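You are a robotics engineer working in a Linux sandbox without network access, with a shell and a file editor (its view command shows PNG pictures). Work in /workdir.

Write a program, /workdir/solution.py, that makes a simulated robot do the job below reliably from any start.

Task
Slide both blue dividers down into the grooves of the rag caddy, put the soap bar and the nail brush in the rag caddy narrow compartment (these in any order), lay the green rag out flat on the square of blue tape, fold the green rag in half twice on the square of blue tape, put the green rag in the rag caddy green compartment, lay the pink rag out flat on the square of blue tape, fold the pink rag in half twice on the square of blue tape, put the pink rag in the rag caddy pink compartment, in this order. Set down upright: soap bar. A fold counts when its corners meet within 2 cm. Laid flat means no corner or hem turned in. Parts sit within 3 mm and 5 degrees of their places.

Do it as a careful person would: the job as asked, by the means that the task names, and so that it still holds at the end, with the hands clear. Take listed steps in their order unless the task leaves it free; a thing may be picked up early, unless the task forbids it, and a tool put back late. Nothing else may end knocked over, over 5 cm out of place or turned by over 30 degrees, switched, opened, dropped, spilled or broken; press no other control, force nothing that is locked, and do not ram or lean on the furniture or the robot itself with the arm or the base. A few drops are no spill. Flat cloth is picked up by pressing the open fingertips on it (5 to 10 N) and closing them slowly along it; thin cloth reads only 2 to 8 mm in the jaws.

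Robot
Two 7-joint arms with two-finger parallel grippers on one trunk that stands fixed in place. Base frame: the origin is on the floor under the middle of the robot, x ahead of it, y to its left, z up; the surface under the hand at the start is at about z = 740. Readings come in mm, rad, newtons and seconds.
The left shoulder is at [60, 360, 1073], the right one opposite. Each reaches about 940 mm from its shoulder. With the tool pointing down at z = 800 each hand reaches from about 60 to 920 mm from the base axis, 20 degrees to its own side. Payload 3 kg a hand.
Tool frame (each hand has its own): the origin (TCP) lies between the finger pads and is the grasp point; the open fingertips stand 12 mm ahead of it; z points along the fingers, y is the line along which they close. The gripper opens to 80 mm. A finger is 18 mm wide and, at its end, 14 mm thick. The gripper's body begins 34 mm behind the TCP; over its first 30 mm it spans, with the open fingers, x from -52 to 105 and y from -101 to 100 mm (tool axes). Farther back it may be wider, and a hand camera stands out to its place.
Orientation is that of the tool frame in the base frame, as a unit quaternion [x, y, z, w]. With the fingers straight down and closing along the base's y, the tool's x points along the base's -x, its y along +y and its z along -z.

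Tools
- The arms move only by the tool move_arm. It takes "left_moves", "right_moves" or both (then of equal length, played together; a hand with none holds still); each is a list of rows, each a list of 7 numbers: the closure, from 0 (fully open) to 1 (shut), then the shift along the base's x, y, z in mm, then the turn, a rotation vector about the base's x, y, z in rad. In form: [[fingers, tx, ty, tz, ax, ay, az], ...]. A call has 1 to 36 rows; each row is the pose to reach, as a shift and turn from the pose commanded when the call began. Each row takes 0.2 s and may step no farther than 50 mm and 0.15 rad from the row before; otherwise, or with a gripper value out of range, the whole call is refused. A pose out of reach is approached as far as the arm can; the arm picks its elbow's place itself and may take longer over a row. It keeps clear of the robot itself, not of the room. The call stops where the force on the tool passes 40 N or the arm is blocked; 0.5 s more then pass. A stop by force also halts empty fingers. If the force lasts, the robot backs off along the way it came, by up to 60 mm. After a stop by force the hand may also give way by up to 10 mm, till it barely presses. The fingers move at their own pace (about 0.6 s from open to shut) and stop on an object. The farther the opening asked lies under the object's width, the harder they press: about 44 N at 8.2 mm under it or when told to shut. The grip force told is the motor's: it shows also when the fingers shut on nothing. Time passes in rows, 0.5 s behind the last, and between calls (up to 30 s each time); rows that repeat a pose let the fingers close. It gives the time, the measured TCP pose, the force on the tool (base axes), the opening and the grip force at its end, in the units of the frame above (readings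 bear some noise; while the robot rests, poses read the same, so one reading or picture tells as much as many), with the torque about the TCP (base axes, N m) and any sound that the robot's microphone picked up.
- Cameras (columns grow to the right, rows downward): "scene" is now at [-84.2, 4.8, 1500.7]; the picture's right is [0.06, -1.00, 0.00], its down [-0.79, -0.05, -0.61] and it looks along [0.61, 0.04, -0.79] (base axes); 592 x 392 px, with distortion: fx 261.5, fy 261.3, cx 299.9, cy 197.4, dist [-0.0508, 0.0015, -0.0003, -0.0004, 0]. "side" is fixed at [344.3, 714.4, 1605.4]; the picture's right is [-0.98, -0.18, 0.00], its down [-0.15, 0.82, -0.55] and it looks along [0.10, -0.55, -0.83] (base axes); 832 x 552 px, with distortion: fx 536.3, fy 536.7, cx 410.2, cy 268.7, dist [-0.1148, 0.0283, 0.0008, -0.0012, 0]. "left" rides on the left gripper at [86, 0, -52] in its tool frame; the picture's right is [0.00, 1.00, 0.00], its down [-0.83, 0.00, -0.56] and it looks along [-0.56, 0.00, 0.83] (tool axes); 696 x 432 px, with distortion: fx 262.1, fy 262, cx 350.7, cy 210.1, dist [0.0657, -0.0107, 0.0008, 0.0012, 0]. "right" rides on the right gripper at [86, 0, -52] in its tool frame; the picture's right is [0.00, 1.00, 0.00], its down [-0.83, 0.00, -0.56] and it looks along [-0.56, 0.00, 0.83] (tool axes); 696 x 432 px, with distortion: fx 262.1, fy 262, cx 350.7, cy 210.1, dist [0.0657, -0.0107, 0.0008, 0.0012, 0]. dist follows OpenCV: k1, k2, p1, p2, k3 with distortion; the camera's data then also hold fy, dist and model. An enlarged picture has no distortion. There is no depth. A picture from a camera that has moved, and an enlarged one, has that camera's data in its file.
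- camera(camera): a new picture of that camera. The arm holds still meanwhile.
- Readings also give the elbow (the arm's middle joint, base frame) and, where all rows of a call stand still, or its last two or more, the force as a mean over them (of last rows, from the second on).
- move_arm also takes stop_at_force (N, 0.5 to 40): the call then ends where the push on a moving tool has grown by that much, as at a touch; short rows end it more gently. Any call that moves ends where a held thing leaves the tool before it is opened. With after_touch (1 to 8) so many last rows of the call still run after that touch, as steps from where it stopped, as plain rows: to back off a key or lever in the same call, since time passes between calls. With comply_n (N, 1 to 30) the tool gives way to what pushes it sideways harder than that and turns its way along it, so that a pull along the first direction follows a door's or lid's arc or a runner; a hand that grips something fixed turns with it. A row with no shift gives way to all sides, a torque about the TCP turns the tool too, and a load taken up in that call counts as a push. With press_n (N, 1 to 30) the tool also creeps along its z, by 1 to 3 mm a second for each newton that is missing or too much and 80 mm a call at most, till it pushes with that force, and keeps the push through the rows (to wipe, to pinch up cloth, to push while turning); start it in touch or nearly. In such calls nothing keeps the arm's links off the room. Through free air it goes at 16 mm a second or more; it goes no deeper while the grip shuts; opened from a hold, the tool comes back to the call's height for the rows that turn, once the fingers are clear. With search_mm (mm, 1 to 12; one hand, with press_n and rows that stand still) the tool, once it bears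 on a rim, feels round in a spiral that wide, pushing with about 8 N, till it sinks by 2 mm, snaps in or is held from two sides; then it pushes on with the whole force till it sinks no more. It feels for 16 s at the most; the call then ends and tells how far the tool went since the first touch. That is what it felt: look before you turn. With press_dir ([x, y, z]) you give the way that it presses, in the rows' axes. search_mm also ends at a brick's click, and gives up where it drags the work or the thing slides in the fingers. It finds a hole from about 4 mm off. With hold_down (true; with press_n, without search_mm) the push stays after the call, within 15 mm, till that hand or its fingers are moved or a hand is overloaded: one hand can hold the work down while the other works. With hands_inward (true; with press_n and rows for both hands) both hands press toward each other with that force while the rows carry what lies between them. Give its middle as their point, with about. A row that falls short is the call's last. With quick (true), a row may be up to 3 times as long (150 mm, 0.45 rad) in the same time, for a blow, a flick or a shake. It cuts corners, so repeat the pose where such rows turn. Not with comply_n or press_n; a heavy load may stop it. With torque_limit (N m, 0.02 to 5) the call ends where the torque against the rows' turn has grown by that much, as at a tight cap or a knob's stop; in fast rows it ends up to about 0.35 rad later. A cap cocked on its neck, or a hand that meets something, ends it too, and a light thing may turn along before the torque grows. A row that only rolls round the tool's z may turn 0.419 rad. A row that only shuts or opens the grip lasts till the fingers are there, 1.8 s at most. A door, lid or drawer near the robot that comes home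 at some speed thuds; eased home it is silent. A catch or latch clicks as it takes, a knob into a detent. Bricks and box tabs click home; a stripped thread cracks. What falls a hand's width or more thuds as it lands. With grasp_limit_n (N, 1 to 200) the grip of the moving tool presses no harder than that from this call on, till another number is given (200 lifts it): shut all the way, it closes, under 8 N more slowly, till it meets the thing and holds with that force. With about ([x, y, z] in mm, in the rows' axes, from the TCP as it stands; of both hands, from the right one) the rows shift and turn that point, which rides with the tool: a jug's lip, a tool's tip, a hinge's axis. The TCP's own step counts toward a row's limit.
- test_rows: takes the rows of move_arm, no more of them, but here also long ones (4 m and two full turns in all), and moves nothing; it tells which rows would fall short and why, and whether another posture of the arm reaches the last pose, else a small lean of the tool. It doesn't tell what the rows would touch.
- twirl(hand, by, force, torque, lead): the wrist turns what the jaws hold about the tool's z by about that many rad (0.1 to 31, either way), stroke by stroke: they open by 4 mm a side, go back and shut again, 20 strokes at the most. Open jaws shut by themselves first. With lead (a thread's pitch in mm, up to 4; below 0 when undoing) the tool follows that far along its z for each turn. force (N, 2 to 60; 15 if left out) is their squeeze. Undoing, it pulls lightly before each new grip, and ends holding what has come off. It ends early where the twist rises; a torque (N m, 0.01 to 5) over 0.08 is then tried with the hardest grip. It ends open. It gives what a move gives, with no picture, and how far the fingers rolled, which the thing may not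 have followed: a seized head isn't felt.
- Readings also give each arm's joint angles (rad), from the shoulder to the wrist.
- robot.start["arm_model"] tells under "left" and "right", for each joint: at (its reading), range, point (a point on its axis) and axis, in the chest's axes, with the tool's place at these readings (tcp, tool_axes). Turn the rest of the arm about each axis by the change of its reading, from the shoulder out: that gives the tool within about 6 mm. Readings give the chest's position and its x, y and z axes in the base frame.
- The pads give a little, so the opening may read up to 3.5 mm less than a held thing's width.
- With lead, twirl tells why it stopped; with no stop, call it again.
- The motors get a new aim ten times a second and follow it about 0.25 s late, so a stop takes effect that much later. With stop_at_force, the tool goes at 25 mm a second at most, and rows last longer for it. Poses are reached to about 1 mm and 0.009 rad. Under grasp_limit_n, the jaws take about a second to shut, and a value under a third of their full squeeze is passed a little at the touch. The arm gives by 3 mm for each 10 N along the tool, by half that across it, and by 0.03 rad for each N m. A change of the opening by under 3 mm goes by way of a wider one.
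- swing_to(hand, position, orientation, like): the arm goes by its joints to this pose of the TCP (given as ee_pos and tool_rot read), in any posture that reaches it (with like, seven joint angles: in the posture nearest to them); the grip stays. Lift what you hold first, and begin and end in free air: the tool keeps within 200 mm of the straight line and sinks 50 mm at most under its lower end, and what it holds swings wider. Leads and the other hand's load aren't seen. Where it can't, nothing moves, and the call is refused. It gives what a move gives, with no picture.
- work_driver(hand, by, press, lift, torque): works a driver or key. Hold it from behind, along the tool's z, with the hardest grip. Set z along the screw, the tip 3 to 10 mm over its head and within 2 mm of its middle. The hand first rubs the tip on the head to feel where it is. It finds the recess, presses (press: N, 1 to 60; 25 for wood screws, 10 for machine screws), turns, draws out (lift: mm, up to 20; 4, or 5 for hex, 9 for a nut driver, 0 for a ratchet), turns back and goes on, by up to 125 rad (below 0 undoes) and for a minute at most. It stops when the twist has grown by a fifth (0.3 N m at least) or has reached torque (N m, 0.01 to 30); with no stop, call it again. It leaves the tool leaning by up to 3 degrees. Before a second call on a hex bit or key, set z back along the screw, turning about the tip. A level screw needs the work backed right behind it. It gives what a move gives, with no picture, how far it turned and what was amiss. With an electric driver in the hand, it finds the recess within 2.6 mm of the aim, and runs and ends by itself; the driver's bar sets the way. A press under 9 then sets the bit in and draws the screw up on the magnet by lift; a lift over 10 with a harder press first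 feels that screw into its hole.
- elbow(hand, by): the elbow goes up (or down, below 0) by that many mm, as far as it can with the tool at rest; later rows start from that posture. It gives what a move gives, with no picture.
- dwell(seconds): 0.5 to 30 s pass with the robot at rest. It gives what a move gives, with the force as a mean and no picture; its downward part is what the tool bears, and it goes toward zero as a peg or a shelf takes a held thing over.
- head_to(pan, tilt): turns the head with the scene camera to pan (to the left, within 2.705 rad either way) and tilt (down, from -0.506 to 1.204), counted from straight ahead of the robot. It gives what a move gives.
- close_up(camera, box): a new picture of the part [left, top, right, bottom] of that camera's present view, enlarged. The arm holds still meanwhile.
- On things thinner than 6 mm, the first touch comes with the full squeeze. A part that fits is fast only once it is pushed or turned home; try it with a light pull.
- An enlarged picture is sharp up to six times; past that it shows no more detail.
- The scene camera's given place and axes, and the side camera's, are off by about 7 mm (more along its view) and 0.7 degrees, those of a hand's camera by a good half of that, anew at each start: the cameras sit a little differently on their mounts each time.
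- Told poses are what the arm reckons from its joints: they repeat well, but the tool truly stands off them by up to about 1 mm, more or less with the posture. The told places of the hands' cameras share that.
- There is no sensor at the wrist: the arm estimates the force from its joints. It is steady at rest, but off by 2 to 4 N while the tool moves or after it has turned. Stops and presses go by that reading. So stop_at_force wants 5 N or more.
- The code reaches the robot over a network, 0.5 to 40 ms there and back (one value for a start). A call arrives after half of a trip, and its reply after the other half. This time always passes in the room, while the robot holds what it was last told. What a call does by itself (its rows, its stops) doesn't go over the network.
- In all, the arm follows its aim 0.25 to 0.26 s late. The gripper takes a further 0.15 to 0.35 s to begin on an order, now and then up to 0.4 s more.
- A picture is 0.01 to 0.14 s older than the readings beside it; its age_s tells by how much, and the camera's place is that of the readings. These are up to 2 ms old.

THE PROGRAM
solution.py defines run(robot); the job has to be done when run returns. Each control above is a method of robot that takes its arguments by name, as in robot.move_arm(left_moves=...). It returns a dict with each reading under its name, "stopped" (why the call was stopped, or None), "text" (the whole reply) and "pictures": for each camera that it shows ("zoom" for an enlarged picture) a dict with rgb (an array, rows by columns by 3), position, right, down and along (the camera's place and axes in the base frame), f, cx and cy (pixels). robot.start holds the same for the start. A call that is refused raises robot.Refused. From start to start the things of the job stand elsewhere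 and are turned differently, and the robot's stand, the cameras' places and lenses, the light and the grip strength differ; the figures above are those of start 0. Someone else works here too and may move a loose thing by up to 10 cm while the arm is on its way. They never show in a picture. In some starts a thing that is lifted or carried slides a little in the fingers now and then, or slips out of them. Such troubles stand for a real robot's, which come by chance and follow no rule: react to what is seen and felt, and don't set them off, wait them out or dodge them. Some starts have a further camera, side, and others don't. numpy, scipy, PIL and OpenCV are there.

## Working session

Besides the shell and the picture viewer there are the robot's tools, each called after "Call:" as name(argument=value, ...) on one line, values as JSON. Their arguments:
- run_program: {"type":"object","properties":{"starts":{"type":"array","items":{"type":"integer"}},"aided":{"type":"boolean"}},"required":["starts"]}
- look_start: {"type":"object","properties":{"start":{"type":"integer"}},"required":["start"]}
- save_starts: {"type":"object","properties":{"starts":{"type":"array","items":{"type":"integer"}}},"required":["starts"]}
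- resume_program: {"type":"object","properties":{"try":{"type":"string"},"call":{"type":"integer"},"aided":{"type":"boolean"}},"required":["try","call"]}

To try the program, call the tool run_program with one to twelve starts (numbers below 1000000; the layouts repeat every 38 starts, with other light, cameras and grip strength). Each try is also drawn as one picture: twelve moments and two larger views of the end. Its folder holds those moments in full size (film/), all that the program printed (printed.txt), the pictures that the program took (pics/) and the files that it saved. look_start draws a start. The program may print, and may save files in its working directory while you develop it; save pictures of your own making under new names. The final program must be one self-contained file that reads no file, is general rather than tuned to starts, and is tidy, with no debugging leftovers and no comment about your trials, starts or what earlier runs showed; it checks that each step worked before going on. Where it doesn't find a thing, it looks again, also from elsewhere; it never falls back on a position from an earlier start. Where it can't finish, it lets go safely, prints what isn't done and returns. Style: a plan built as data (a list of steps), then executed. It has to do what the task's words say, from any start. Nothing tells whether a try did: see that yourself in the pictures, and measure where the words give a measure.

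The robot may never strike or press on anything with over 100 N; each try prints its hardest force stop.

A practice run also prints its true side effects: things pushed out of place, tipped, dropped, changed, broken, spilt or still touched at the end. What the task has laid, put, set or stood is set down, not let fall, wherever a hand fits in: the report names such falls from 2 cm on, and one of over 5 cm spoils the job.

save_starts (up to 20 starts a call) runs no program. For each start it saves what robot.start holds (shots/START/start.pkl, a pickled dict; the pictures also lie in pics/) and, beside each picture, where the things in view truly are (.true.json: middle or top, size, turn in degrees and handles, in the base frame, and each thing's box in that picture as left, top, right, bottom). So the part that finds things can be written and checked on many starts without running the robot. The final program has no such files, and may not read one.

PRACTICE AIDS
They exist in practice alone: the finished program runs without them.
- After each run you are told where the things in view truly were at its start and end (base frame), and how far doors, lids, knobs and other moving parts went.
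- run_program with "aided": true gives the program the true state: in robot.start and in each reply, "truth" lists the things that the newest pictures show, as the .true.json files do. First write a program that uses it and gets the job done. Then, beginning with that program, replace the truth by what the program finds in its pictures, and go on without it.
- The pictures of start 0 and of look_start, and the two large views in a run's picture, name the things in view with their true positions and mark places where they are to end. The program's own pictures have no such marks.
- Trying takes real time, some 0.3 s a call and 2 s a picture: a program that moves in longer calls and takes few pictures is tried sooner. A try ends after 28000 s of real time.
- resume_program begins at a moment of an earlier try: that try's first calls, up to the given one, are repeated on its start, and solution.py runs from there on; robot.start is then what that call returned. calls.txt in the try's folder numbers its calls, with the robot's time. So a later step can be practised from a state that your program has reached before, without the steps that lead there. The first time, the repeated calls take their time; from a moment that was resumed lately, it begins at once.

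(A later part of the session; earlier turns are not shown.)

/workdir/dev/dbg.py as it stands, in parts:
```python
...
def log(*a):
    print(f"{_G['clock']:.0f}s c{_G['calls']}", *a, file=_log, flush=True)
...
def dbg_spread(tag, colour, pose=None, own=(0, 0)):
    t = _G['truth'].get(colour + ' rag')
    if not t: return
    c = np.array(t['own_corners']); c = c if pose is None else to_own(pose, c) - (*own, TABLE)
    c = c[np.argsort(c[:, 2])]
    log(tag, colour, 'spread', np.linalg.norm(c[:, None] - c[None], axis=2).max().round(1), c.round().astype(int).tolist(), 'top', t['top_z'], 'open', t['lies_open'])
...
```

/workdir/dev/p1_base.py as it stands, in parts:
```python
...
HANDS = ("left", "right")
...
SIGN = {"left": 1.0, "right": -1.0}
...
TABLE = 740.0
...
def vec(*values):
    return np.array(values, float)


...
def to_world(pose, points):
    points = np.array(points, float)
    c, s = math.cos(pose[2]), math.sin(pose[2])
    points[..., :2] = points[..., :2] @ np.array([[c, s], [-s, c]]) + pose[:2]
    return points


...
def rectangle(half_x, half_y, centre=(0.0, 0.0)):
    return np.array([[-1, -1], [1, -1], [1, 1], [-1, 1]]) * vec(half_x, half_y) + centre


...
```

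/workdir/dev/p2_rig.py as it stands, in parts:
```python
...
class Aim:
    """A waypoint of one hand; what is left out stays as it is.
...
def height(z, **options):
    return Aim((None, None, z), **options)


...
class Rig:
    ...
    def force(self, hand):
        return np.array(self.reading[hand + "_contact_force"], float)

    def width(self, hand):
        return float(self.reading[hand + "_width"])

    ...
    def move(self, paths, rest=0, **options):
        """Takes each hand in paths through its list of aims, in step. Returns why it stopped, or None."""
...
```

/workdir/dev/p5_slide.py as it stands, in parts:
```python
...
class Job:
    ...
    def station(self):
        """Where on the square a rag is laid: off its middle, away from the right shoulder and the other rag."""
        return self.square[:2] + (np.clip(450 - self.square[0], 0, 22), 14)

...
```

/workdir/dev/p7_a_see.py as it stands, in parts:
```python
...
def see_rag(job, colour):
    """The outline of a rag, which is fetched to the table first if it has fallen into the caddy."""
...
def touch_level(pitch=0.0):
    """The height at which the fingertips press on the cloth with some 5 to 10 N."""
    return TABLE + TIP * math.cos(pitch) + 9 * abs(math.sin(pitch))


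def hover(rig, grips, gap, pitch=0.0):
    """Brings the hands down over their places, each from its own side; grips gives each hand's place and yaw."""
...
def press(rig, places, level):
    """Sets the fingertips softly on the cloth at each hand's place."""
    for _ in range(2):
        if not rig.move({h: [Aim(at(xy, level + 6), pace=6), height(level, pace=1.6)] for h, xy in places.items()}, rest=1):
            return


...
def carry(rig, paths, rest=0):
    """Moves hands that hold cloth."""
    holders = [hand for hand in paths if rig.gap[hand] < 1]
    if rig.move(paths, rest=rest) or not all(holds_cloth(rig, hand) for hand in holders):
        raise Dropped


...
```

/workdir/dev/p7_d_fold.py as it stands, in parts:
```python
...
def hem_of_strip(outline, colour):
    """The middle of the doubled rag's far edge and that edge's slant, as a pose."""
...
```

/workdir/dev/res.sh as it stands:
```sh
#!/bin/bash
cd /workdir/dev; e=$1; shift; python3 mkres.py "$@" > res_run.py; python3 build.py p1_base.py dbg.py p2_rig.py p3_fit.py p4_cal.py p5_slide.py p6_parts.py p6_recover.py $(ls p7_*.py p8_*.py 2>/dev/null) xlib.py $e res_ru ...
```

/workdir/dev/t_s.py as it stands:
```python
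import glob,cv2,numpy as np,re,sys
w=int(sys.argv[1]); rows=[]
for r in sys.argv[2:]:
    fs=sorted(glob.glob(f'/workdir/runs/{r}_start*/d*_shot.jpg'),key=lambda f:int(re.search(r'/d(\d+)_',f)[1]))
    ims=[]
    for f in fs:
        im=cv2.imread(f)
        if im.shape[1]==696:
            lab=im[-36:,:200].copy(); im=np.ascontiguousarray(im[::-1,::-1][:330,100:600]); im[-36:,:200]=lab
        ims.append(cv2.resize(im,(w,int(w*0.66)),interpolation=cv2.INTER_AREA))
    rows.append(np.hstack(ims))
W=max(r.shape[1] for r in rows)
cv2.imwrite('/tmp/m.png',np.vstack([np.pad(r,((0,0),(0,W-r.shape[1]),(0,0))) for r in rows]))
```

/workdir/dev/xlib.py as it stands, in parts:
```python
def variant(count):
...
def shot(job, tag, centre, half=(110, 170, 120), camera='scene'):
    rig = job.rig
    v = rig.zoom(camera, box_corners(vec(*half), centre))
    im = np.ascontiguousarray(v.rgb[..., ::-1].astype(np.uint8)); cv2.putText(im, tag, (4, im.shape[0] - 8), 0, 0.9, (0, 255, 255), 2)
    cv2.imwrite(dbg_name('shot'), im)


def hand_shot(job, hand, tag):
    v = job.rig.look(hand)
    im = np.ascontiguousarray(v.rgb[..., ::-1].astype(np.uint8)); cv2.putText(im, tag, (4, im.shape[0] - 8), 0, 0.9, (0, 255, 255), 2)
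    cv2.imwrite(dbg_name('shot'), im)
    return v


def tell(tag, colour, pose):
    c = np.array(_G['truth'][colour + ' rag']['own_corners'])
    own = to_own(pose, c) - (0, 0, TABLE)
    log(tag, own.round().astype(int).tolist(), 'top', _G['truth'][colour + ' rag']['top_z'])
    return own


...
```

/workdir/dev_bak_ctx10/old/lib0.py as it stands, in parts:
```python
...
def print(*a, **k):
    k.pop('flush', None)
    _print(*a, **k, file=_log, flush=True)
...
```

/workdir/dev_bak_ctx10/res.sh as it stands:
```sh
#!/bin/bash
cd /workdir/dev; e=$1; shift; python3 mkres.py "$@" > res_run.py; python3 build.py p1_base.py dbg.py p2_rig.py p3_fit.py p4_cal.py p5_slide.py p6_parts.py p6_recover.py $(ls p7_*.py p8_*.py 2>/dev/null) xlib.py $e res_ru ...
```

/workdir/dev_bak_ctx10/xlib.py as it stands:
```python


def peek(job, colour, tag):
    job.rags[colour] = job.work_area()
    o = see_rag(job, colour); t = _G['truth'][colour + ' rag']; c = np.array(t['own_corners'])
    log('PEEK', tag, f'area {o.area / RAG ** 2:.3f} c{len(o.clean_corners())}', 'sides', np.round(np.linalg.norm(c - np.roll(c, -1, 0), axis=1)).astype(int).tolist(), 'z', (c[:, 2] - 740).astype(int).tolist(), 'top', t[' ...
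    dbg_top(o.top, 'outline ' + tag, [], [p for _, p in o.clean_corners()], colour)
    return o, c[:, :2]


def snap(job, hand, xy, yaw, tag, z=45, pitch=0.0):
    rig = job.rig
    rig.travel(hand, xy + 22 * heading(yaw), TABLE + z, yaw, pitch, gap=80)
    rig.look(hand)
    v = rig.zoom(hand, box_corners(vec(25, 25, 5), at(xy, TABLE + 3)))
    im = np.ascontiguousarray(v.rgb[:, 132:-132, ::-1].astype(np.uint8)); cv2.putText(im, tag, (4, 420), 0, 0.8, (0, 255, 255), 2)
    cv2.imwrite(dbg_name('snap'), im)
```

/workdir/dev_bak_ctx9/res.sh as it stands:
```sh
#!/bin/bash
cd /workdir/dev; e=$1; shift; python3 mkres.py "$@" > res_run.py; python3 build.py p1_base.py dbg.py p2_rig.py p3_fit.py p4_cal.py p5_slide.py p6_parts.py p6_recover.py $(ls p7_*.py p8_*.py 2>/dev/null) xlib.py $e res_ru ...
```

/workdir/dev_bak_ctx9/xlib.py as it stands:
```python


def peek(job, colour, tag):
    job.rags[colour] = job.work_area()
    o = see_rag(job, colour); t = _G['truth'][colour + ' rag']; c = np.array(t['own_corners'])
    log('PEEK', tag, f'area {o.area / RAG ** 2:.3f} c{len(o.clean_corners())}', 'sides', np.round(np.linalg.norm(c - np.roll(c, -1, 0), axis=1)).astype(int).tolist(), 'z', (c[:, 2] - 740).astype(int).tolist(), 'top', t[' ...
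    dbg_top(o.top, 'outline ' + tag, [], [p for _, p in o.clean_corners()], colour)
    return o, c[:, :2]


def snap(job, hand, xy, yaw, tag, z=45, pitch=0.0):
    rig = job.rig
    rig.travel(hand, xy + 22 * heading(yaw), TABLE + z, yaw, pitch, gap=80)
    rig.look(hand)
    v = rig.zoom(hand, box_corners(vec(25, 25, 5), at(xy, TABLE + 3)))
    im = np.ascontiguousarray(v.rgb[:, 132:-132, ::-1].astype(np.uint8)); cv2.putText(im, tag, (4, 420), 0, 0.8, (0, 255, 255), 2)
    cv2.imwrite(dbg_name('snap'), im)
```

```bash
cd /workdir/dev; cat p2_rig.py; sed -n 1,110p p1_base.py
```

```text
# ---------------------------------------------------------------- the robot

NEAREST, FARTHEST, STRETCHED = 340.0, 770.0, 795.0
TRAVEL = TABLE + 150
AT_EASE = [-0.4, -0.1, 0.4, 2.0, 0.0, 1.3, -0.1]


def reach_of(hand, xy):
    return norm(np.asarray(xy)[:2] - SHOULDER[hand])


def reaches(hand, xy, near=NEAREST, far=FARTHEST):
    return near <= reach_of(hand, xy) <= far


def within_reach(hand, xy):
    outward = np.asarray(xy)[:2] - SHOULDER[hand]
    return SHOULDER[hand] + unit(outward) * np.clip(norm(outward), NEAREST + 20, FARTHEST - 20)


def eased(hand, xy, radius=NEAREST):
    """The place, moved ahead as far as it takes to keep the radius from the shoulder."""
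    aside = xy[1] - SHOULDER[hand][1]
    return vec(max(xy[0], SHOULDER[hand][0] + math.sqrt(max(radius ** 2 - aside ** 2, 0))), xy[1])


def middle_yaw(hand, xy):
    """The yaw at which the last joint is in the middle of its range."""
    return bearing(np.asarray(xy)[:2] - SHOULDER[hand]) - SIGN[hand] * math.pi / 4


def wrist_room(hand, xy, yaw):
    return 2.86 - abs(yaw - middle_yaw(hand, xy))


def easy_yaw(hand, xy, yaw, period=math.pi):
    """Of the yaws that are the same but for the period, the one that suits the wrist best."""
    best = middle_yaw(hand, xy) + SIGN[hand] * (0.38 if period < 4 else 0.0)
    return best + wrap(yaw - best, period)


def facing(hand):
    """The yaw at which a hand closes along x and its camera looks toward the other hand."""
    return -SIGN[hand] * QUARTER


def lean(hand, xy, yaw):
    """Pitch and roll that stretch the arm's reach to a far point, or ease the elbow at a near one."""
    outward = np.asarray(xy)[:2] - SHOULDER[hand]
    amount = np.interp(norm(outward), (240, 330, 780, 835, 880), (-0.3, 0, 0, 0.22, 0.55))
    ahead = heading(yaw)
    return {"pitch": -amount * unit(outward) @ ahead, "roll": amount * unit(outward) @ left_of(ahead)}


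def attitude(yaw, pitch, roll):
    """Fingers down and closing across the heading yaw; pitch leans the tips toward the hand's camera."""
    return turn([0, 0, yaw]) @ turn([roll, 0, 0]) @ turn([0, pitch, 0]) @ DOWN


def angles_of(axes):
    yaw, roll, pitch = Rotation.from_matrix(axes @ DOWN).as_euler("ZXY")
    return yaw, pitch, roll


class Aim:
    """A waypoint of one hand; what is left out stays as it is.

    pace is the longest step of a row, and rows the least count of them; a gentle move starts and ends softly."""

    def __init__(self, place=None, yaw=None, pitch=None, roll=None, gap=None, pace=48.0, rows=1, gentle=False):
        self.values = list([None] * 3 if place is None else place) + [yaw, pitch, roll, gap]
        self.pace, self.rows, self.gentle = pace, rows, gentle

    def after(self, before):
        return np.array([b if v is None else v for v, b in zip(self.values, before)], float)


def height(z, **options):
    return Aim((None, None, z), **options)


def parking(hand):
    return vec(580, SIGN[hand] * 385, TABLE + 410)


class Arm:
    """An arm's joints. They follow the tool by the least motion, so the way of the elbow can be foreseen."""

    def __init__(self, start, hand):
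        model, chest = start["arm_model"][hand], frame(start["chest position"], np.transpose(start["chest axes"]))
        self.hand, self.zero, self.limits = hand, np.array(model["at"]), np.transpose(model["range"])
        self.points = carried(chest, model["point"])
        self.axes = np.array([chest[:3, :3] @ unit(axis) for axis in model["axis"]])
        self.tool = chest @ frame(model["tcp"], np.transpose(model["tool_axes"]))

    def chain(self, joints):
        """A point on each joint's axis, the axes, and the tool's frame."""
        moved, points, axes = np.eye(4), [], []
        for point, axis, rotation in zip(self.points, self.axes, turn(self.axes * (joints - self.zero)[:, None])):
            points.append(carried(moved, point))
            axes.append(moved[:3, :3] @ axis)
            moved = moved @ frame(point - rotation @ point, rotation)
        return np.array(points), np.array(axes), moved @ self.tool

    def follow(self, joints, tool):
        points, axes, now = self.chain(joints)
        slopes = np.r_[np.cross(axes, now[:3, 3] - points).T / 1000, axes.T]
        miss = np.r_[(tool[:3, 3] - now[:3, 3]) / 1000, rotvec_of(tool[:3, :3] @ now[:3, :3].T)]
        return joints + np.clip(slopes.T @ np.linalg.solve(slopes @ slopes.T + 1e-4 * np.eye(6), miss), -0.6, 0.6)

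    def elbow(self, joints):
        """The elbow's place, and how far it stands outward of the upright plane through shoulder and wrist."""
        points = self.chain(joints)[0]
        outward = SIGN[self.hand] * left_of(unit(points[5, :2] - points[0, :2]))
        return points[3], (points[3, :2] - points[0, :2]) @ outward

    def manages(self, *states):
        """Whether it gets from its parking place through the states with room in all joints and a bent wrist."""
        joints, before = np.array(AT_EASE), np.r_[parking(self.hand), 0, 0, 0]
        for state in states:
            for step in np.linspace(before, state, 9)[[*range(1, 9), 8]]:
                joints = self.follow(joints, frame(step[:3], attitude(*step[3:])))
            if self.cramped(joints) or joints[5] < 0.3 or joints[3] < 0.5:
                return False
            before = state
        return True

    def cramped(self, joints):
        return (joints < self.limits[0] + 0.1).any() or (joints > self.limits[1] - 0.1).any()

    def strays(self, joints, wall):
        place, swivel = self.elbow(joints)
        return place[1] < wall + 115 or abs(swivel) > (60 if self.cramped(joints) else 190)


class Rig:
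    """The arms and cameras, in absolute poses: place, yaw, pitch, roll and the gap between the fingers."""

    def __init__(self, robot):
        self.robot = robot
        self.reading = robot.start
        self.arms = {hand: Arm(robot.start, hand) for hand in HANDS}
        self.wall = -540.0
        self.gap = {hand: self.width(hand) for hand in HANDS}
        self.fix = {camera: np.zeros(6) for camera in HANDS + ("scene",)}
        self.wood, self.wide = {}, {}
        for camera in self.fix:
            if camera not in robot.start["pictures"]: continue  #D
            self.wide[camera] = View(robot.start["pictures"][camera], camera, self.fix[camera])
            self.wood[camera] = self.wide[camera].wood = wood_tint(self.wide[camera])

    def place(self, hand):
        return np.array(self.reading[hand + "_ee_pos"], float)

    def tool(self, hand):
        return frame(self.place(hand), Rotation.from_quat(self.reading[hand + "_tool_rot"]).as_matrix())

    def force(self, hand):
        return np.array(self.reading[hand + "_contact_force"], float)

    def width(self, hand):
        return float(self.reading[hand + "_width"])

    def joints(self, hand):
        return np.array(self.reading[hand + "_joint angles"], float)

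    def state(self, hand):
        """Place, yaw, pitch, roll and gap; the last joint tells which way round the yaw has gone."""
        yaw, pitch, roll = angles_of(self.tool(hand)[:3, :3])
        rough = bearing(self.place(hand)[:2] - SHOULDER[hand]) + SIGN[hand] * self.joints(hand)[6]
        return np.r_[self.place(hand), rough + wrap(yaw - rough), pitch, roll, self.gap[hand]]

    def call(self, control, **arguments):
        reply = getattr(self.robot, control)(**arguments)
        if "left_ee_pos" in reply:
            self.reading = reply
        dbg_reply(self, control, reply)  #D
        return reply

    def clear_rows(self, hand, track):
        """How many rows of a track the arm can follow before its elbow strays. Raises the elbow first if that may help."""
        arm = self.arms[hand]
        for raised in (False, True):
            joints = self.joints(hand)
            for count, state in enumerate(track):
                joints = arm.follow(joints, frame(state[:3], attitude(*state[3:6])))
                if arm.strays(joints, self.wall):
                    break
            else:
                return len(track)
            log('   strays', hand, count, 'of', len(track), arm.elbow(joints), joints.round(2).tolist(), 'now', arm.elbow(self.joints(hand))[1].round())  #D
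            if raised or abs(arm.elbow(self.joints(hand))[1]) < 20:
                return max(count, 3)
            self.call("elbow", hand=hand, by=300)

    def move(self, paths, rest=0, **options):
        """Takes each hand in paths through its list of aims, in step. Returns why it stopped, or None."""
        tracks = {hand: [self.state(hand)] for hand in paths}
        for index in range(max(len(path) for path in paths.values())):
            aims = {hand: path[index] if index < len(path) else Aim() for hand, path in paths.items()}
            changes = {hand: aim.after(tracks[hand][-1]) - tracks[hand][-1] for hand, aim in aims.items()}
            gentle = any(aim.gentle for aim in aims.values())
            steps = max(max(norm(c[:3]) / aims[h].pace, (norm(c[3:5]) + abs(c[5])) / 0.14) for h, c in changes.items())
            count = max(math.ceil(steps * (1.9 if gentle else 1)), *(aim.rows for aim in aims.values()))
            shares = np.arange(1, count + 1) / count
            if gentle:
                shares = shares ** 3 * (10 - 15 * shares + 6 * shares ** 2)
            for hand, track in tracks.items():
                track += list(track[-1] + shares[:, None] * changes[hand])
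        for track in tracks.values():
            track += [track[-1]] * rest
        while any(len(track) > 1 for track in tracks.values()):
            count, rows = min(self.clear_rows(hand, track[1:37]) for hand, track in tracks.items()), {}
            for hand, track in tracks.items():
                origin, part = track[0], track[1:count + 1]
                del track[:len(part)]
                rows[hand + "_moves"] = [
                    [float(np.clip(1 - s[6] / 80, 0, 1)), *(s[:3] - origin[:3]).tolist(),
                     *rotvec_of(attitude(*s[3:6]) @ attitude(*origin[3:6]).T).tolist()] for s in part]
                self.gap[hand] = part[-1][6]
            stopped = self.call("move_arm", **rows, **options)["stopped"]
            if stopped:
                return stopped
        return None

    def go(self, hand, *aims, **options):
        return self.move({hand: list(aims)}, **options)

    def aim_at(self, hand, tool, **options):
        """The aim that brings the tool to a frame, by the shorter way round."""
        yaw, pitch, roll = angles_of(tool[:3, :3])
        return Aim(tool[:3, 3], easy_yaw(hand, tool[:3, 3], yaw, 2 * math.pi), pitch, roll, **options)

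    def travel(self, hand, xy, z, yaw, pitch=0.0, roll=0.0, gap=None, pace=48.0):
        """Rises clear of the things on the table, crosses over and comes down at the place."""
        start = self.place(hand)
        level = max(z, min(start[2], TRAVEL + 60), TRAVEL if norm(start[:2] - xy[:2]) > 30 else 0)
        aims = [height(level, pace=pace)] if start[2] < level - 20 and start[2] < TRAVEL else []
        middle = (start[:2] + xy[:2]) / 2
        if reach_of(hand, middle) < NEAREST and norm(start[:2] - xy[:2]) > 150:
            aims.append(Aim(at(within_reach(hand, middle), level), pace=pace))
        aims.append(Aim(at(xy, level), yaw, pitch, roll, gap, pace))
        if level > z:
            aims.append(height(z, pace=pace))
        return self.go(hand, *aims, rest=1)

    def park(self, *hands):
        """Raises the hands out of the scene camera's way and brings strayed elbows back."""
        spots = {hand: parking(hand) for hand in hands or HANDS}
        away = [hand for hand, spot in spots.items() if norm(self.place(hand) - spot) > 15]
        if away:
            self.move({h: [Aim(at(eased(h, self.place(h)), max(self.place(h)[2], TRAVEL))),
                           Aim(at(eased(h, self.place(h)[:2] + (0, SIGN[h] * 70)), max(self.place(h)[2], TRAVEL + 60))),
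                           Aim(spots[h], 0, 0, 0)] for h in away})
        for hand in away:
            if np.abs(self.joints(hand) - AT_EASE).max() > 0.45:
                try:
                    self.call("swing_to", hand=hand, position=spots[hand].tolist(), orientation=[0, 1, 0, 0], like=AT_EASE)
                except self.robot.Refused:
                    pass

    def look(self, camera):
        picture = self.call("camera", camera=camera)["pictures"][camera]
        self.wide[camera] = View(picture, camera, self.fix[camera], self.wood[camera])
        return self.wide[camera]

    def zoom(self, camera, points):
        """A close-up that takes in the points. A hand's camera must have had a look from its present pose."""
        wide = self.wide[camera]
        wide.correct(self.fix[camera])
        pixels = wide.project(points).reshape(-1, 2)
        low, high = pixels.min(axis=0), pixels.max(axis=0)
        half = wide.size / 2 * np.clip(np.max((high - low + 4) / wide.size), 1 / 6, 1)
        middle = np.clip((low + high) / 2, half, wide.size - half)
        box = [int(v) for v in np.r_[np.floor(middle - half), np.floor(middle + half)]]
        picture = self.call("close_up", camera=camera, box=box)["pictures"]["zoom"]
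        return View(picture, camera, self.fix[camera], self.wood[camera])

    def overview(self, low, high):
        """The scene camera's close-up of a part of the table."""
        low, high = np.asarray(low, float), np.asarray(high, float)
        return self.zoom("scene", box_corners(at((high - low) / 2, 15), at((low + high) / 2, TABLE + 15)))
"""Fits out a rag caddy, then flattens, folds and stows two rags.

Lengths are in mm and angles in rad. Places are in the base frame unless they are called own.
A pose is (x, y, yaw) on the table; a frame is a 4 x 4 matrix from own to base coordinates.
"""
import collections
import itertools
import math

import cv2
import numpy as np
from scipy import ndimage, optimize
from scipy.spatial.transform import Rotation

HANDS = ("left", "right")
OTHER = {"left": "right", "right": "left"}
SIGN = {"left": 1.0, "right": -1.0}
SHOULDER = {"left": np.array([60.0, 360.0]), "right": np.array([60.0, -360.0])}
TABLE = 740.0
TIP = 12.0
TOUCH = TABLE + TIP
DOWN = np.diag([-1.0, 1.0, -1.0])
QUARTER = math.pi / 2


class Trouble(Exception):
    """A step cannot be finished."""


class Dropped(Exception):
    """A hand has missed or lost what it was to hold."""


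# ---------------------------------------------------------------- geometry


def vec(*values):
    return np.array(values, float)


def at(xy, z):
    return vec(xy[0], xy[1], z)


def norm(v):
    return float(np.linalg.norm(v))


def unit(v):
    return np.asarray(v, float) / max(norm(v), 1e-9)


def heading(angle):
    return vec(math.cos(angle), math.sin(angle))


def bearing(v):
    return math.atan2(v[1], v[0])


def left_of(v):
    return vec(-v[1], v[0])


def wrap(angle, period=2 * math.pi):
    return (angle + period / 2) % period - period / 2


def turn(rotvec):
    return Rotation.from_rotvec(rotvec).as_matrix()


def rotvec_of(matrix):
    return Rotation.from_matrix(matrix).as_rotvec()


def to_world(pose, points):
    points = np.array(points, float)
    c, s = math.cos(pose[2]), math.sin(pose[2])
    points[..., :2] = points[..., :2] @ np.array([[c, s], [-s, c]]) + pose[:2]
    return points


def to_own(pose, points):
    points = np.array(points, float)
    c, s = math.cos(pose[2]), math.sin(pose[2])
    points[..., :2] = (points[..., :2] - pose[:2]) @ np.array([[c, -s], [s, c]])
    return points


def frame(origin, axes=np.eye(3)):
    matrix = np.eye(4)
    matrix[:3, :3], matrix[:3, 3] = axes, origin
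    return matrix


def frame_of(pose, z=TABLE):
    return frame(at(pose, z), turn([0, 0, pose[2]]))


def pose_of(matrix):
    return vec(matrix[0, 3], matrix[1, 3], bearing(matrix[:, 0]))


def carried(matrix, points):
    return np.asarray(points, float) @ matrix[:3, :3].T + matrix[:3, 3]


def rectangle(half_x, half_y, centre=(0.0, 0.0)):
    return np.array([[-1, -1], [1, -1], [1, 1], [-1, 1]]) * vec(half_x, half_y) + centre
```

```bash
cd /workdir/dev; cat mkres.py; for r in ../runs/04[6-9]_* ../runs/05*; do echo "== $r $(wc -l < $r/calls.txt)"; grep -E "variant|INVERTED|SINGLE|ZIGZAG|widths" $r/log.txt | cut -c1-200; done
```

```text
import sys,pickle,re
states={}
for a in sys.argv[1:]:
    run,st,call=a.split(':')[:3]; d=f'/workdir/runs/{run}_start{st}'
    S=pickle.load(open(d+'/states.pkl','rb')); ks=[k for k in S if k<=int(call)]; s=S[max(ks)] if ks and 'local' not in S else S[max(S)]
    t=[float(l.split()[1]) for l in open(d+'/calls.txt') if l.split()[0]==call][0]
    states[t]=(a,s)
print('_STATES =',repr(states).replace('np.float64','float'))
print('''
def run(robot):
    dbg_truth(robot.start)
    job = Job(robot); rig = job.rig
    tag, st = _STATES[min(_STATES, key=lambda t: abs(t - robot.start['clock']))]
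    rig.fix = {k: np.array(v) for k, v in st['fix'].items()}; rig.wood = {k: np.array(v) for k, v in st['wood'].items()}
    job.square = np.array(st['square'])
    rig.gap = {h: (0.0 if rig.reading[h + '_grip_force'] > 5 else rig.width(h)) for h in HANDS}
    for t, (p, h) in zip((job.caddy, job.board), st['things']):
        t.pose, t.home = (None if v is None else np.array(v) for v in (p, h))
    rig.look('scene'); dbg_state(job); _G['states']['local'] = 1 if 0 else None; del _G['states']['local']
    try: exp(job, tag)
    except Exception:
        import traceback; log(traceback.format_exc()); print('CRASH')
    log('done')
''')
== ../runs/046_start2 187
0s c1 variant {'gap': 68}
360s c20 widths [3.6, 6.7]
363s c24 widths [3.4, 4.6]
369s c29 INVERTED green spread 24.2 [[498, -123, 741], [479, -138, 741], [488, -132, 744], [496, -132, 752]] top 768.0 open 0.26
== ../runs/047_start2 187
0s c1 variant {'gap': 80, 'off': (4, -3)}
356s c20 widths [3.8, 7.4]
359s c24 widths [3.6, 5.9]
366s c29 INVERTED green spread 45.9 [[488, -122, 741], [458, -123, 741], [501, -116, 741], [503, -117, 748]] top 770.0 open 0.26
== ../runs/048_start2 174
== ../runs/049_start2 174
== ../runs/050_start2 174
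== ../runs/051_start2 186
0s c1 variant {'gap': 80}
347s c5 widths 7.0
350s c8 widths 7.0
356s c12 SINGLE green spread 26.7 [[515, -103, 741], [499, -117, 741], [494, -119, 745], [502, -118, 753]] top 772.0 open 0.23
== ../runs/052_start2 186
0s c1 variant {'gap': 62}
350s c5 widths 7.8
353s c8 widths 7.6
360s c12 SINGLE green spread 28.7 [[516, -114, 741], [503, -125, 741], [494, -132, 745], [505, -126, 754]] top 779.0 open 0.25
== ../runs/053_start2 186
0s c1 variant {'gap': 80, 'off': 4, 'at_x': -58}
347s c5 widths 5.7
350s c8 widths 5.1
356s c12 SINGLE green spread 32.0 [[506, -98, 741], [489, -115, 741], [498, -129, 741], [502, -129, 746]] top 773.0 open 0.26
== ../runs/054_start2 205
0s c1 variant {'gap': 80, 'push': 3.5, 'insets': (-116, -14)}
353s c5 widths [4.0, 6.8]
356s c8 widths [4.0, 6.1]
362s c12 INVERTED green spread 21.2 [[495, -100, 741], [483, -108, 741], [492, -118, 741], [496, -120, 748]] top 787.0 open 0.25
== ../runs/055_start2 197
0s c1 variant {'gap': 56}
351s c5 widths [3.0, 8.0]
354s c8 widths [3.0, 4.0]
359s c12 INVERTED green spread 29.7 [[496, -123, 741], [474, -143, 741], [483, -132, 744], [493, -132, 752]] top 767.0 open 0.27
== ../runs/056_start2 204
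0s c1 variant {'gap': 80, 'off': (3, -2)}
353s c5 widths [5.3, 7.6]
356s c8 widths [4.6, 5.1]
362s c12 INVERTED green spread 46.7 [[492, -114, 741], [456, -120, 741], [498, -115, 742], [502, -118, 749]] top 764.0 open 0.27
```

```bash
cd /workdir/dev; for r in 054 055 056; do grep -E "strip|pinched|hung|open|pressed" ../runs/${r}_start2/log.txt | cut -c1-150; done; python3 t_s.py 480 054 055 056; python3 -c "
import cv2
im=cv2.imread('/tmp/m.png'); cv2.imwrite('/tmp/m.png', im[:, :480*4]); print(im.shape)"
```

```text
0s c2    strip slant 0.024 x [-129.6    0.3] y 262.1 area 0.493
0s c2 strip [[-1, 131, 8], [-7, 131, 5], [-12, -131, 1], [-5, -132, 8]] top 761.0
347s c4 pressed [np.float64(12.3), np.float64(14.6)]
353s c6 pinched [[-2, 94, 8], [-10, 95, 5], [-10, -94, 1], [-2, -95, 9]] top 771.0
356s c8 hung [[-9, 6, 24], [-24, 0, 23], [-21, -22, 24], [-16, -28, 28]] top 884.0
362s c12 open [[-9, 39, 1], [-21, 31, 1], [-12, 21, 1], [-8, 19, 8]] top 787.0
362s c12 INVERTED green spread 21.2 [[495, -100, 741], [483, -108, 741], [492, -118, 741], [496, -120, 748]] top 787.0 open 0.25
397s c31 SQUEEZED green spread 21.2 [[495, -100, 741], [483, -108, 741], [492, -118, 741], [496, -120, 748]] top 787.0 open 0.25
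0s c2    strip slant 0.024 x [-129.6    0.3] y 262.1 area 0.493
0s c2 strip [[-1, 131, 8], [-7, 131, 5], [-12, -131, 1], [-5, -132, 8]] top 761.0
348s c4 pressed [np.float64(9.9), np.float64(11.3)]
351s c6 pinched [[-3, 108, 8], [-9, 108, 6], [-11, -106, 1], [-3, -108, 9]] top 767.0
354s c8 hung [[-4, 4, 23], [-28, -4, 9], [-23, -23, 25], [-13, -28, 29]] top 893.0
359s c12 open [[-8, 16, 1], [-30, -4, 1], [-21, 7, 4], [-11, 7, 12]] top 767.0
359s c12 INVERTED green spread 29.7 [[496, -123, 741], [474, -143, 741], [483, -132, 744], [493, -132, 752]] top 767.0 open 0.27
384s c23 SQUEEZED green spread 29.7 [[496, -123, 741], [474, -143, 741], [483, -132, 744], [493, -132, 752]] top 767.0 open 0.27
0s c2    strip slant 0.024 x [-129.6    0.3] y 262.1 area 0.493
0s c2 strip [[-1, 131, 8], [-7, 131, 5], [-12, -131, 1], [-5, -132, 8]] top 761.0
347s c4 pressed [np.float64(10.5), np.float64(11.3)]
353s c6 pinched [[-2, 96, 7], [-12, 99, 6], [-10, -95, 1], [-3, -96, 9]] top 769.0
356s c8 hung [[-9, 7, 23], [-39, 6, 8], [-12, -20, 27], [-5, -27, 31]] top 886.0
362s c12 open [[-12, 25, 1], [-48, 19, 1], [-6, 24, 2], [-2, 21, 9]] top 764.0
362s c12 INVERTED green spread 46.7 [[492, -114, 741], [456, -120, 741], [498, -115, 742], [502, -118, 749]] top 764.0 open 0.27
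396s c30 SQUEEZED green spread 46.7 [[492, -114, 741], [456, -120, 741], [498, -115, 742], [502, -118, 749]] top 764.0 open 0.27
(948, 2880, 3)
```

View /tmp/m.png

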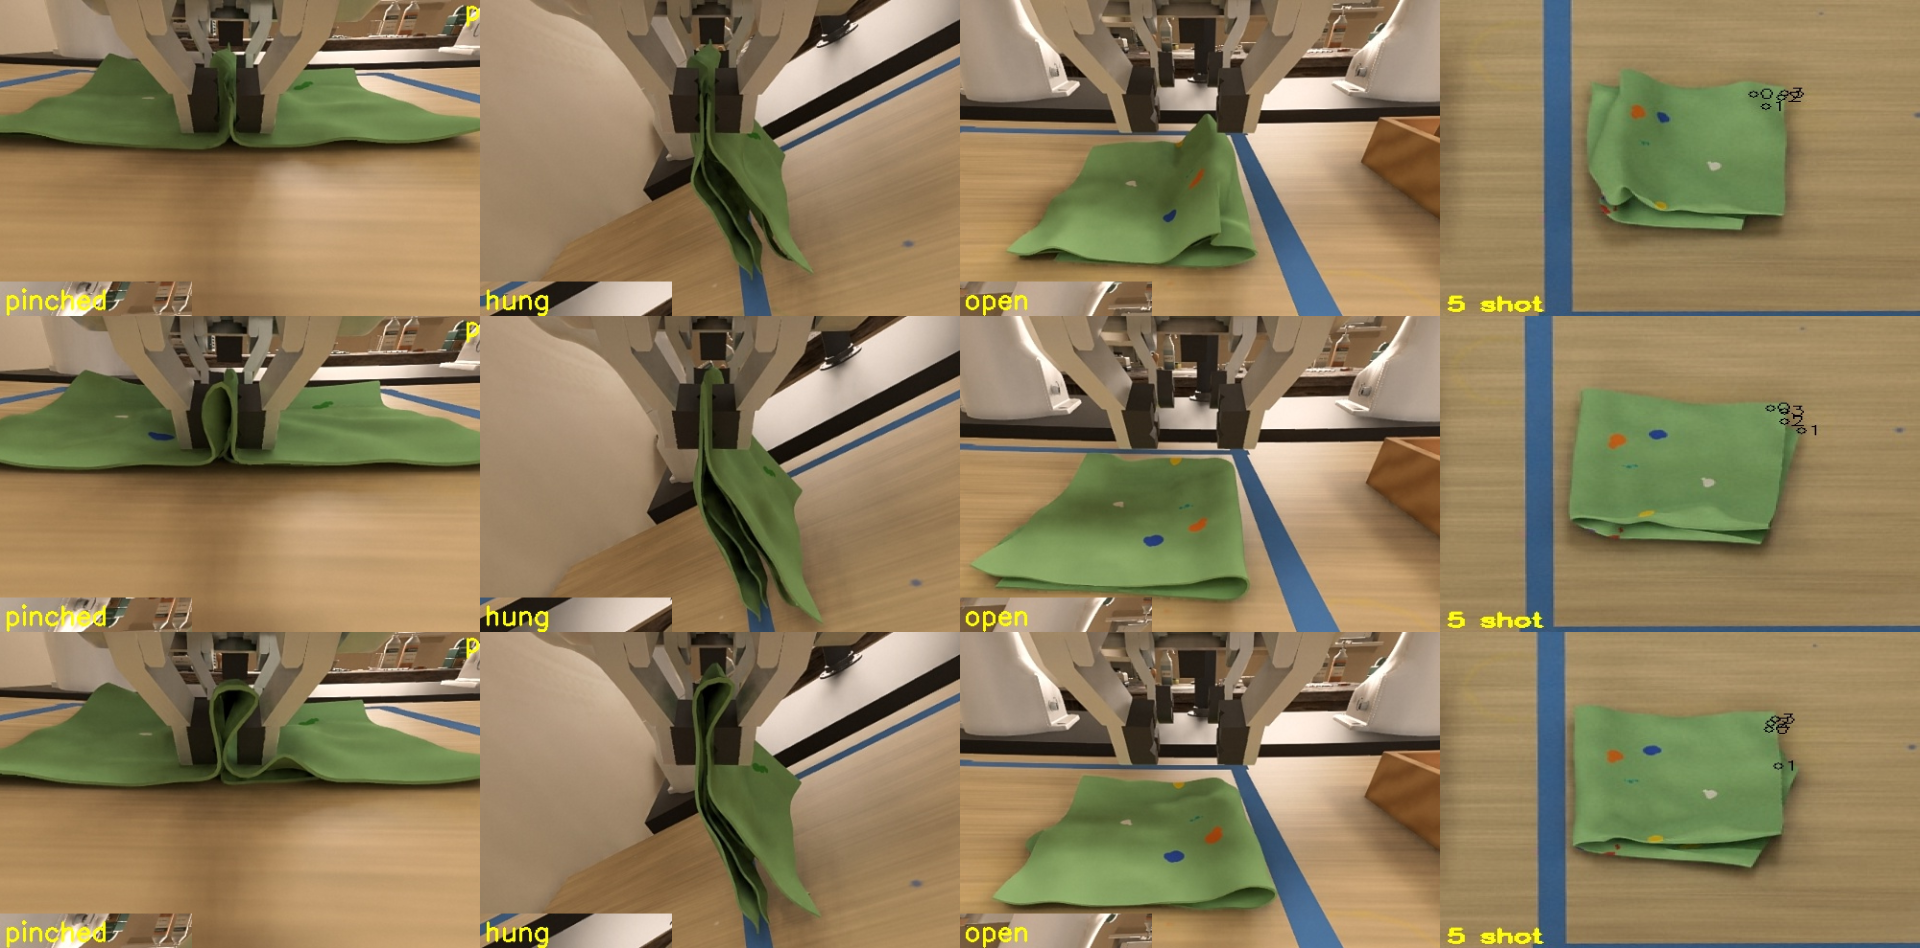

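```bash
cd /workdir/dev; cat >> xlib.py <<'EOF'


def inv2(job, colour, gap=80, push=6.0, off=(0, 0), pre=0.5, insets=(-114.0, -18.0), rows=1, end=(125, 34), last=0.5):
    rig, hem = job.rig, hem_of_strip(job.outline, colour)
    insets = dict(zip(HANDS, insets)); off = dict(zip(HANDS, off))
    yaws = {"left": 0.0, "right": math.pi}
    tell('strip', colour, hem)
    grips = {h: (to_world(hem, vec(insets[h], off[h])), yaws[h] + hem[2]) for h in HANDS}
    hover(rig, grips, gap, -0.38)
    press(rig, {h: grips[h][0] for h in HANDS}, touch_level(-0.38) - push)
    log('pressed', [rig.force(h) for h in HANDS], [rig.reading[h + '_torque'] for h in HANDS])
    log(rig.move({h: [Aim(gap=0, rows=rows)] for h in HANDS}, rest=int(rows > 1)))
    log('widths', [rig.width(h) for h in HANDS], [rig.force(h) for h in HANDS])
    hand_shot(job, 'right', 'pinched'); tell('pinched', colour, hem)
    y = job.square[1] - 15; top = 148 - (gap - 56) / 2
    carry(rig, {h: [height(TABLE + 60, pace=25), height(TABLE + top, pace=35),
                    Aim((hem[0] + insets[h], y - 130, None), yaws[h], roll=-SIGN[h] * pre, pace=30)] for h in HANDS}, rest=2)
    hand_shot(job, 'right', 'hung'); tell('hung', colour, vec(hem[0], y - 130, 0)); log('widths', [rig.width(h) for h in HANDS])
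    ramp = ((-130, top - 14, pre), (20, top - 46, pre), (80, 70 - (gap - 56) / 4, pre), (*end, last))
    carry(rig, {h: [Aim((None, y + dy, TABLE + dz), roll=-SIGN[h] * roll, pace=25) for dy, dz, roll in ramp] for h in HANDS})
    hand_shot(job, 'right', 'down'); tell('down', colour, vec(hem[0], y, 0))
    rig.move({h: [Aim(gap=24)] for h in HANDS})
    rig.move({h: [Aim((None, y + end[0] + 40, TABLE + 55), pace=12), height(TABLE + 90, roll=0, pace=20)] for h in HANDS})
    hand_shot(job, 'right', 'open'); tell('open', colour, vec(hem[0], y, 0))
    dbg_spread('INVERTED', colour)
    shot(job, 'end', vec(hem[0] - 66, y + 66, TABLE), (90, 90, 10))
EOF
cat > x2.py <<'EOF'

def exp(job, tag):
    colour = 'green'
    options = [dict(push=6), dict(push=6, rows=10), dict(push=8, off=(-5, -5))][variant(3)]
    log('variant', options)
    job.rags[colour] = rectangle(90, 150, job.station()); job.outline = see_rag(job, colour)
    inv2(job, colour, **options)
EOF
echo 0 > counter; ./res.sh x2.py 045:2:174
```

```text
2870 lines
```

Call:
resume_program(try="045_start2", call=174, aided=true)

```text
start 2: the program ran to its end; ended at 361 s after 14 calls; force stops 0; side effects: none; picture: runs/057_start2/film.png
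truly, at the start (base frame, mm): rag caddy middle [420.0, 228.0, 760.0], turned 179.0 degrees; divider middle [660.0, -221.0, 769.0], turned 40.0 degrees; divider middle [631.0, -188.0, 769.0], turned 40.0 degrees; soap bar middle [747.0, -119.0, 764.0], turned 130.0 degrees; rag caddy narrow compartment top [417.0, 54.0, 746.0], turned 179.0 degrees; nail brush middle [796.0, -77.0, 764.0], turned 130.0 degrees; green rag middle [353.0, -435.0, 758.0], its own corners [[291.0, -530.0, 741.0], [336.0, -447.0, 741.0], [355.0, -308.0, 741.0], [341.0, -489.0, 771.0]], 27% lying open; square of blue tape top [440.0, -140.0, 740.0], turned -90.0 degrees; rag caddy green compartment top [422.0, 337.0, 746.0], turned 179.0 degrees; pink rag middle [575.0, -434.0, 759.0], its own corners [[623.0, -445.0, 741.0], [584.0, -342.0, 750.0], [528.0, -341.0, 741.0], [549.0, -554.0, 741.0]], 34% lying open; rag caddy pink compartment top [419.0, 163.0, 746.0], turned 179.0 degrees; divider board middle [695.0, -163.0, 750.0], turned 40.0 degrees
truly, at the end (base frame, mm): rag caddy middle [459.0, 327.0, 760.0], turned 179.0 degrees; divider middle [799.0, -360.0, 769.0], turned 41.0 degrees; divider middle [771.0, -327.0, 769.0], turned 41.0 degrees; soap bar middle [887.0, -258.0, 764.0], turned 131.0 degrees; rag caddy narrow compartment top [457.0, 154.0, 746.0], turned 179.0 degrees; nail brush middle [935.0, -216.0, 764.0], turned 131.0 degrees; green rag middle [433.0, -65.0, 748.0], its own corners [[498.0, -119.0, 741.0], [490.0, -124.0, 741.0], [477.0, -140.0, 741.0], [484.0, -141.0, 751.0]], 24% lying open; square of blue tape top [440.0, -140.0, 740.0], turned -90.0 degrees; rag caddy green compartment top [460.0, 436.0, 746.0], turned 179.0 degrees; pink rag middle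 [575.0, -434.0, 759.0], its own corners [[623.0, -445.0, 741.0], [584.0, -342.0, 750.0], [528.0, -341.0, 741.0], [549.0, -554.0, 741.0]], 34% lying open; rag caddy pink compartment top [458.0, 263.0, 746.0], turned 179.0 degrees
```

Call:
resume_program(try="045_start2", call=174, aided=true)

```text
start 2: the program ran to its end; ended at 364 s after 14 calls; force stops 0; side effects: none; picture: runs/058_start2/film.png
truly, at the start (base frame, mm): rag caddy middle [420.0, 228.0, 760.0], turned 179.0 degrees; divider middle [660.0, -221.0, 769.0], turned 40.0 degrees; divider middle [631.0, -188.0, 769.0], turned 40.0 degrees; soap bar middle [747.0, -119.0, 764.0], turned 130.0 degrees; rag caddy narrow compartment top [417.0, 54.0, 746.0], turned 179.0 degrees; nail brush middle [796.0, -77.0, 764.0], turned 130.0 degrees; green rag middle [353.0, -435.0, 758.0], its own corners [[291.0, -530.0, 741.0], [336.0, -447.0, 741.0], [355.0, -308.0, 741.0], [341.0, -489.0, 771.0]], 27% lying open; square of blue tape top [440.0, -140.0, 740.0], turned -90.0 degrees; rag caddy green compartment top [422.0, 337.0, 746.0], turned 179.0 degrees; pink rag middle [575.0, -434.0, 759.0], its own corners [[623.0, -445.0, 741.0], [584.0, -342.0, 750.0], [528.0, -341.0, 741.0], [549.0, -554.0, 741.0]], 34% lying open; rag caddy pink compartment top [419.0, 163.0, 746.0], turned 179.0 degrees; divider board middle [695.0, -163.0, 750.0], turned 40.0 degrees
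truly, at the end (base frame, mm): rag caddy middle [459.0, 327.0, 760.0], turned 179.0 degrees; divider middle [799.0, -360.0, 769.0], turned 41.0 degrees; divider middle [771.0, -327.0, 769.0], turned 41.0 degrees; soap bar middle [887.0, -258.0, 764.0], turned 131.0 degrees; rag caddy narrow compartment top [457.0, 154.0, 746.0], turned 179.0 degrees; nail brush middle [935.0, -216.0, 764.0], turned 131.0 degrees; green rag middle [434.0, -65.0, 747.0], its own corners [[497.0, -119.0, 741.0], [490.0, -124.0, 741.0], [483.0, -138.0, 741.0], [489.0, -142.0, 750.0]], 25% lying open; square of blue tape top [440.0, -140.0, 740.0], turned -90.0 degrees; rag caddy green compartment top [460.0, 436.0, 746.0], turned 179.0 degrees; pink rag middle [575.0, -434.0, 759.0], its own corners [[623.0, -445.0, 741.0], [584.0, -342.0, 750.0], [528.0, -341.0, 741.0], [549.0, -554.0, 741.0]], 34% lying open; rag caddy pink compartment top [458.0, 263.0, 746.0], turned 179.0 degrees
```

Call:
resume_program(try="045_start2", call=174, aided=true)

```text
start 2: the program ran to its end; ended at 365 s after 14 calls; force stops 0; side effects: none; picture: runs/059_start2/film.png
truly, at the start (base frame, mm): rag caddy middle [420.0, 228.0, 760.0], turned 179.0 degrees; divider middle [660.0, -221.0, 769.0], turned 40.0 degrees; divider middle [631.0, -188.0, 769.0], turned 40.0 degrees; soap bar middle [747.0, -119.0, 764.0], turned 130.0 degrees; rag caddy narrow compartment top [417.0, 54.0, 746.0], turned 179.0 degrees; nail brush middle [796.0, -77.0, 764.0], turned 130.0 degrees; green rag middle [353.0, -435.0, 758.0], its own corners [[291.0, -530.0, 741.0], [336.0, -447.0, 741.0], [355.0, -308.0, 741.0], [341.0, -489.0, 771.0]], 27% lying open; square of blue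 tape top [440.0, -140.0, 740.0], turned -90.0 degrees; rag caddy green compartment top [422.0, 337.0, 746.0], turned 179.0 degrees; pink rag middle [575.0, -434.0, 759.0], its own corners [[623.0, -445.0, 741.0], [584.0, -342.0, 750.0], [528.0, -341.0, 741.0], [549.0, -554.0, 741.0]], 34% lying open; rag caddy pink compartment top [419.0, 163.0, 746.0], turned 179.0 degrees; divider board middle [695.0, -163.0, 750.0], turned 40.0 degrees
truly, at the end (base frame, mm): rag caddy middle [459.0, 327.0, 760.0], turned 179.0 degrees; divider middle [799.0, -360.0, 769.0], turned 41.0 degrees; divider middle [771.0, -327.0, 769.0], turned 41.0 degrees; soap bar middle [887.0, -258.0, 764.0], turned 131.0 degrees; rag caddy narrow compartment top [457.0, 154.0, 746.0], turned 179.0 degrees; nail brush middle [935.0, -216.0, 764.0], turned 131.0 degrees; green rag middle [433.0, -65.0, 746.0], its own corners [[498.0, -130.0, 741.0], [482.0, -146.0, 741.0], [489.0, -122.0, 744.0], [496.0, -123.0, 752.0]], 27% lying open; square of blue tape top [440.0, -140.0, 740.0], turned -90.0 degrees; rag caddy green compartment top [460.0, 436.0, 746.0], turned 179.0 degrees; pink rag middle [575.0, -434.0, 759.0], its own corners [[623.0, -445.0, 741.0], [584.0, -342.0, 750.0], [528.0, -341.0, 741.0], [549.0, -554.0, 741.0]], 34% lying open; rag caddy pink compartment top [458.0, 263.0, 746.0], turned 179.0 degrees
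```

```bash
cd /workdir/dev; for r in 057 058 059; do cut -c1-190 ../runs/${r}_start2/log.txt | grep -v FOLD1; done; python3 t_s.py 380 057 058 059
```

```text
0s c1 variant {'push': 6}
0s c2    strip slant 0.024 x [-129.6    0.3] y 262.1 area 0.493
0s c2 strip [[-1, 131, 8], [-7, 131, 5], [-12, -131, 1], [-5, -132, 8]] top 761.0
347s c4 pressed [array([-0.3,  2.5, 16.5]), array([-3.1, -3.1, 23.1])] [[0.02, 0.17, -0.1], [-0.47, -0.02, -0.34]]
350s c5 None
350s c5 widths [3.4, 7.4] [array([ 8. , -1.2, 11.3]), array([-2.2,  2.5, 17.9])]
350s c6 pinched [[-1, 98, 8], [-8, 98, 5], [-9, -95, 1], [-2, -98, 9]] top 770.0
354s c8 hung [[1, -3, 21], [-13, -8, 20], [-30, -27, 13], [-22, -36, 18]] top 882.0
354s c8 widths [3.2, 6.7]
357s c10 down [[-6, 34, 1], [-14, 30, 1], [-27, 15, 1], [-20, 14, 11]] top 787.0
361s c13 open [[-6, 35, 1], [-14, 30, 1], [-27, 14, 1], [-20, 13, 11]] top 779.0
361s c13 INVERTED green spread 29.7 [[498, -119, 741], [490, -124, 741], [477, -140, 741], [484, -141, 751]] top 779.0 open 0.24
361s c14 done
0s c1 variant {'push': 6, 'rows': 10}
0s c2    strip slant 0.024 x [-129.6    0.3] y 262.1 area 0.493
0s c2 strip [[-1, 131, 8], [-7, 131, 5], [-12, -131, 1], [-5, -132, 8]] top 761.0
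347s c4 pressed [array([-1. ,  2.8, 19.7]), array([-1.9, -1.9, 20.5])] [[0.17, 0.29, -0.05], [-0.55, -0.01, -0.33]]
354s c5 None
354s c5 widths [3.6, 6.8] [array([ 5.2, -3. , 15.9]), array([-0.5,  1.1, 21.8])]
354s c6 pinched [[-1, 98, 8], [-8, 98, 5], [-7, -95, 1], [0, -97, 8]] top 769.0
357s c8 hung [[0, -4, 22], [-10, -5, 21], [-26, -21, 11], [-21, -34, 15]] top 881.0
357s c8 widths [3.4, 6.3]
360s c10 down [[-7, 35, 1], [-14, 31, 1], [-21, 16, 1], [-16, 13, 10]] top 786.0
364s c13 open [[-7, 35, 1], [-14, 30, 1], [-21, 16, 1], [-15, 12, 10]] top 774.0
364s c13 INVERTED green spread 26.0 [[497, -119, 741], [490, -124, 741], [483, -138, 741], [489, -142, 750]] top 774.0 open 0.25
364s c14 done
0s c1 variant {'push': 8, 'off': (-5, -5)}
0s c2    strip slant 0.024 x [-129.6    0.3] y 262.0 area 0.493
0s c2 strip [[-1, 131, 8], [-7, 131, 5], [-12, -131, 1], [-5, -132, 8]] top 761.0
348s c4 pressed [array([-0.7,  4.4, 22.3]), array([-3.8, -3.3, 29. ])] [[0.2, 0.23, -0.09], [-0.56, -0.01, -0.33]]
350s c5 None
350s c5 widths [3.6, 6.1] [array([ 5.2, -2.3, 17.8]), array([-2.2, -3.2, 26.1])]
350s c6 pinched [[2, 89, 5], [-11, 101, 7], [-5, -92, 1], [2, -94, 8]] top 771.0
353s c8 hung [[0, 11, 10], [-19, 20, 6], [-23, -12, 18], [-15, -19, 24]] top 880.0
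353s c8 widths [3.4, 4.4]
357s c10 down [[-6, 24, 1], [-21, 8, 1], [-15, 32, 4], [-8, 31, 11]] top 788.0
365s c13 open [[-6, 24, 1], [-22, 8, 1], [-15, 32, 4], [-8, 31, 12]] top 773.0
365s c13 INVERTED green spread 29.1 [[498, -130, 741], [482, -146, 741], [489, -122, 744], [496, -123, 752]] top 773.0 open 0.27
365s c14 done
```

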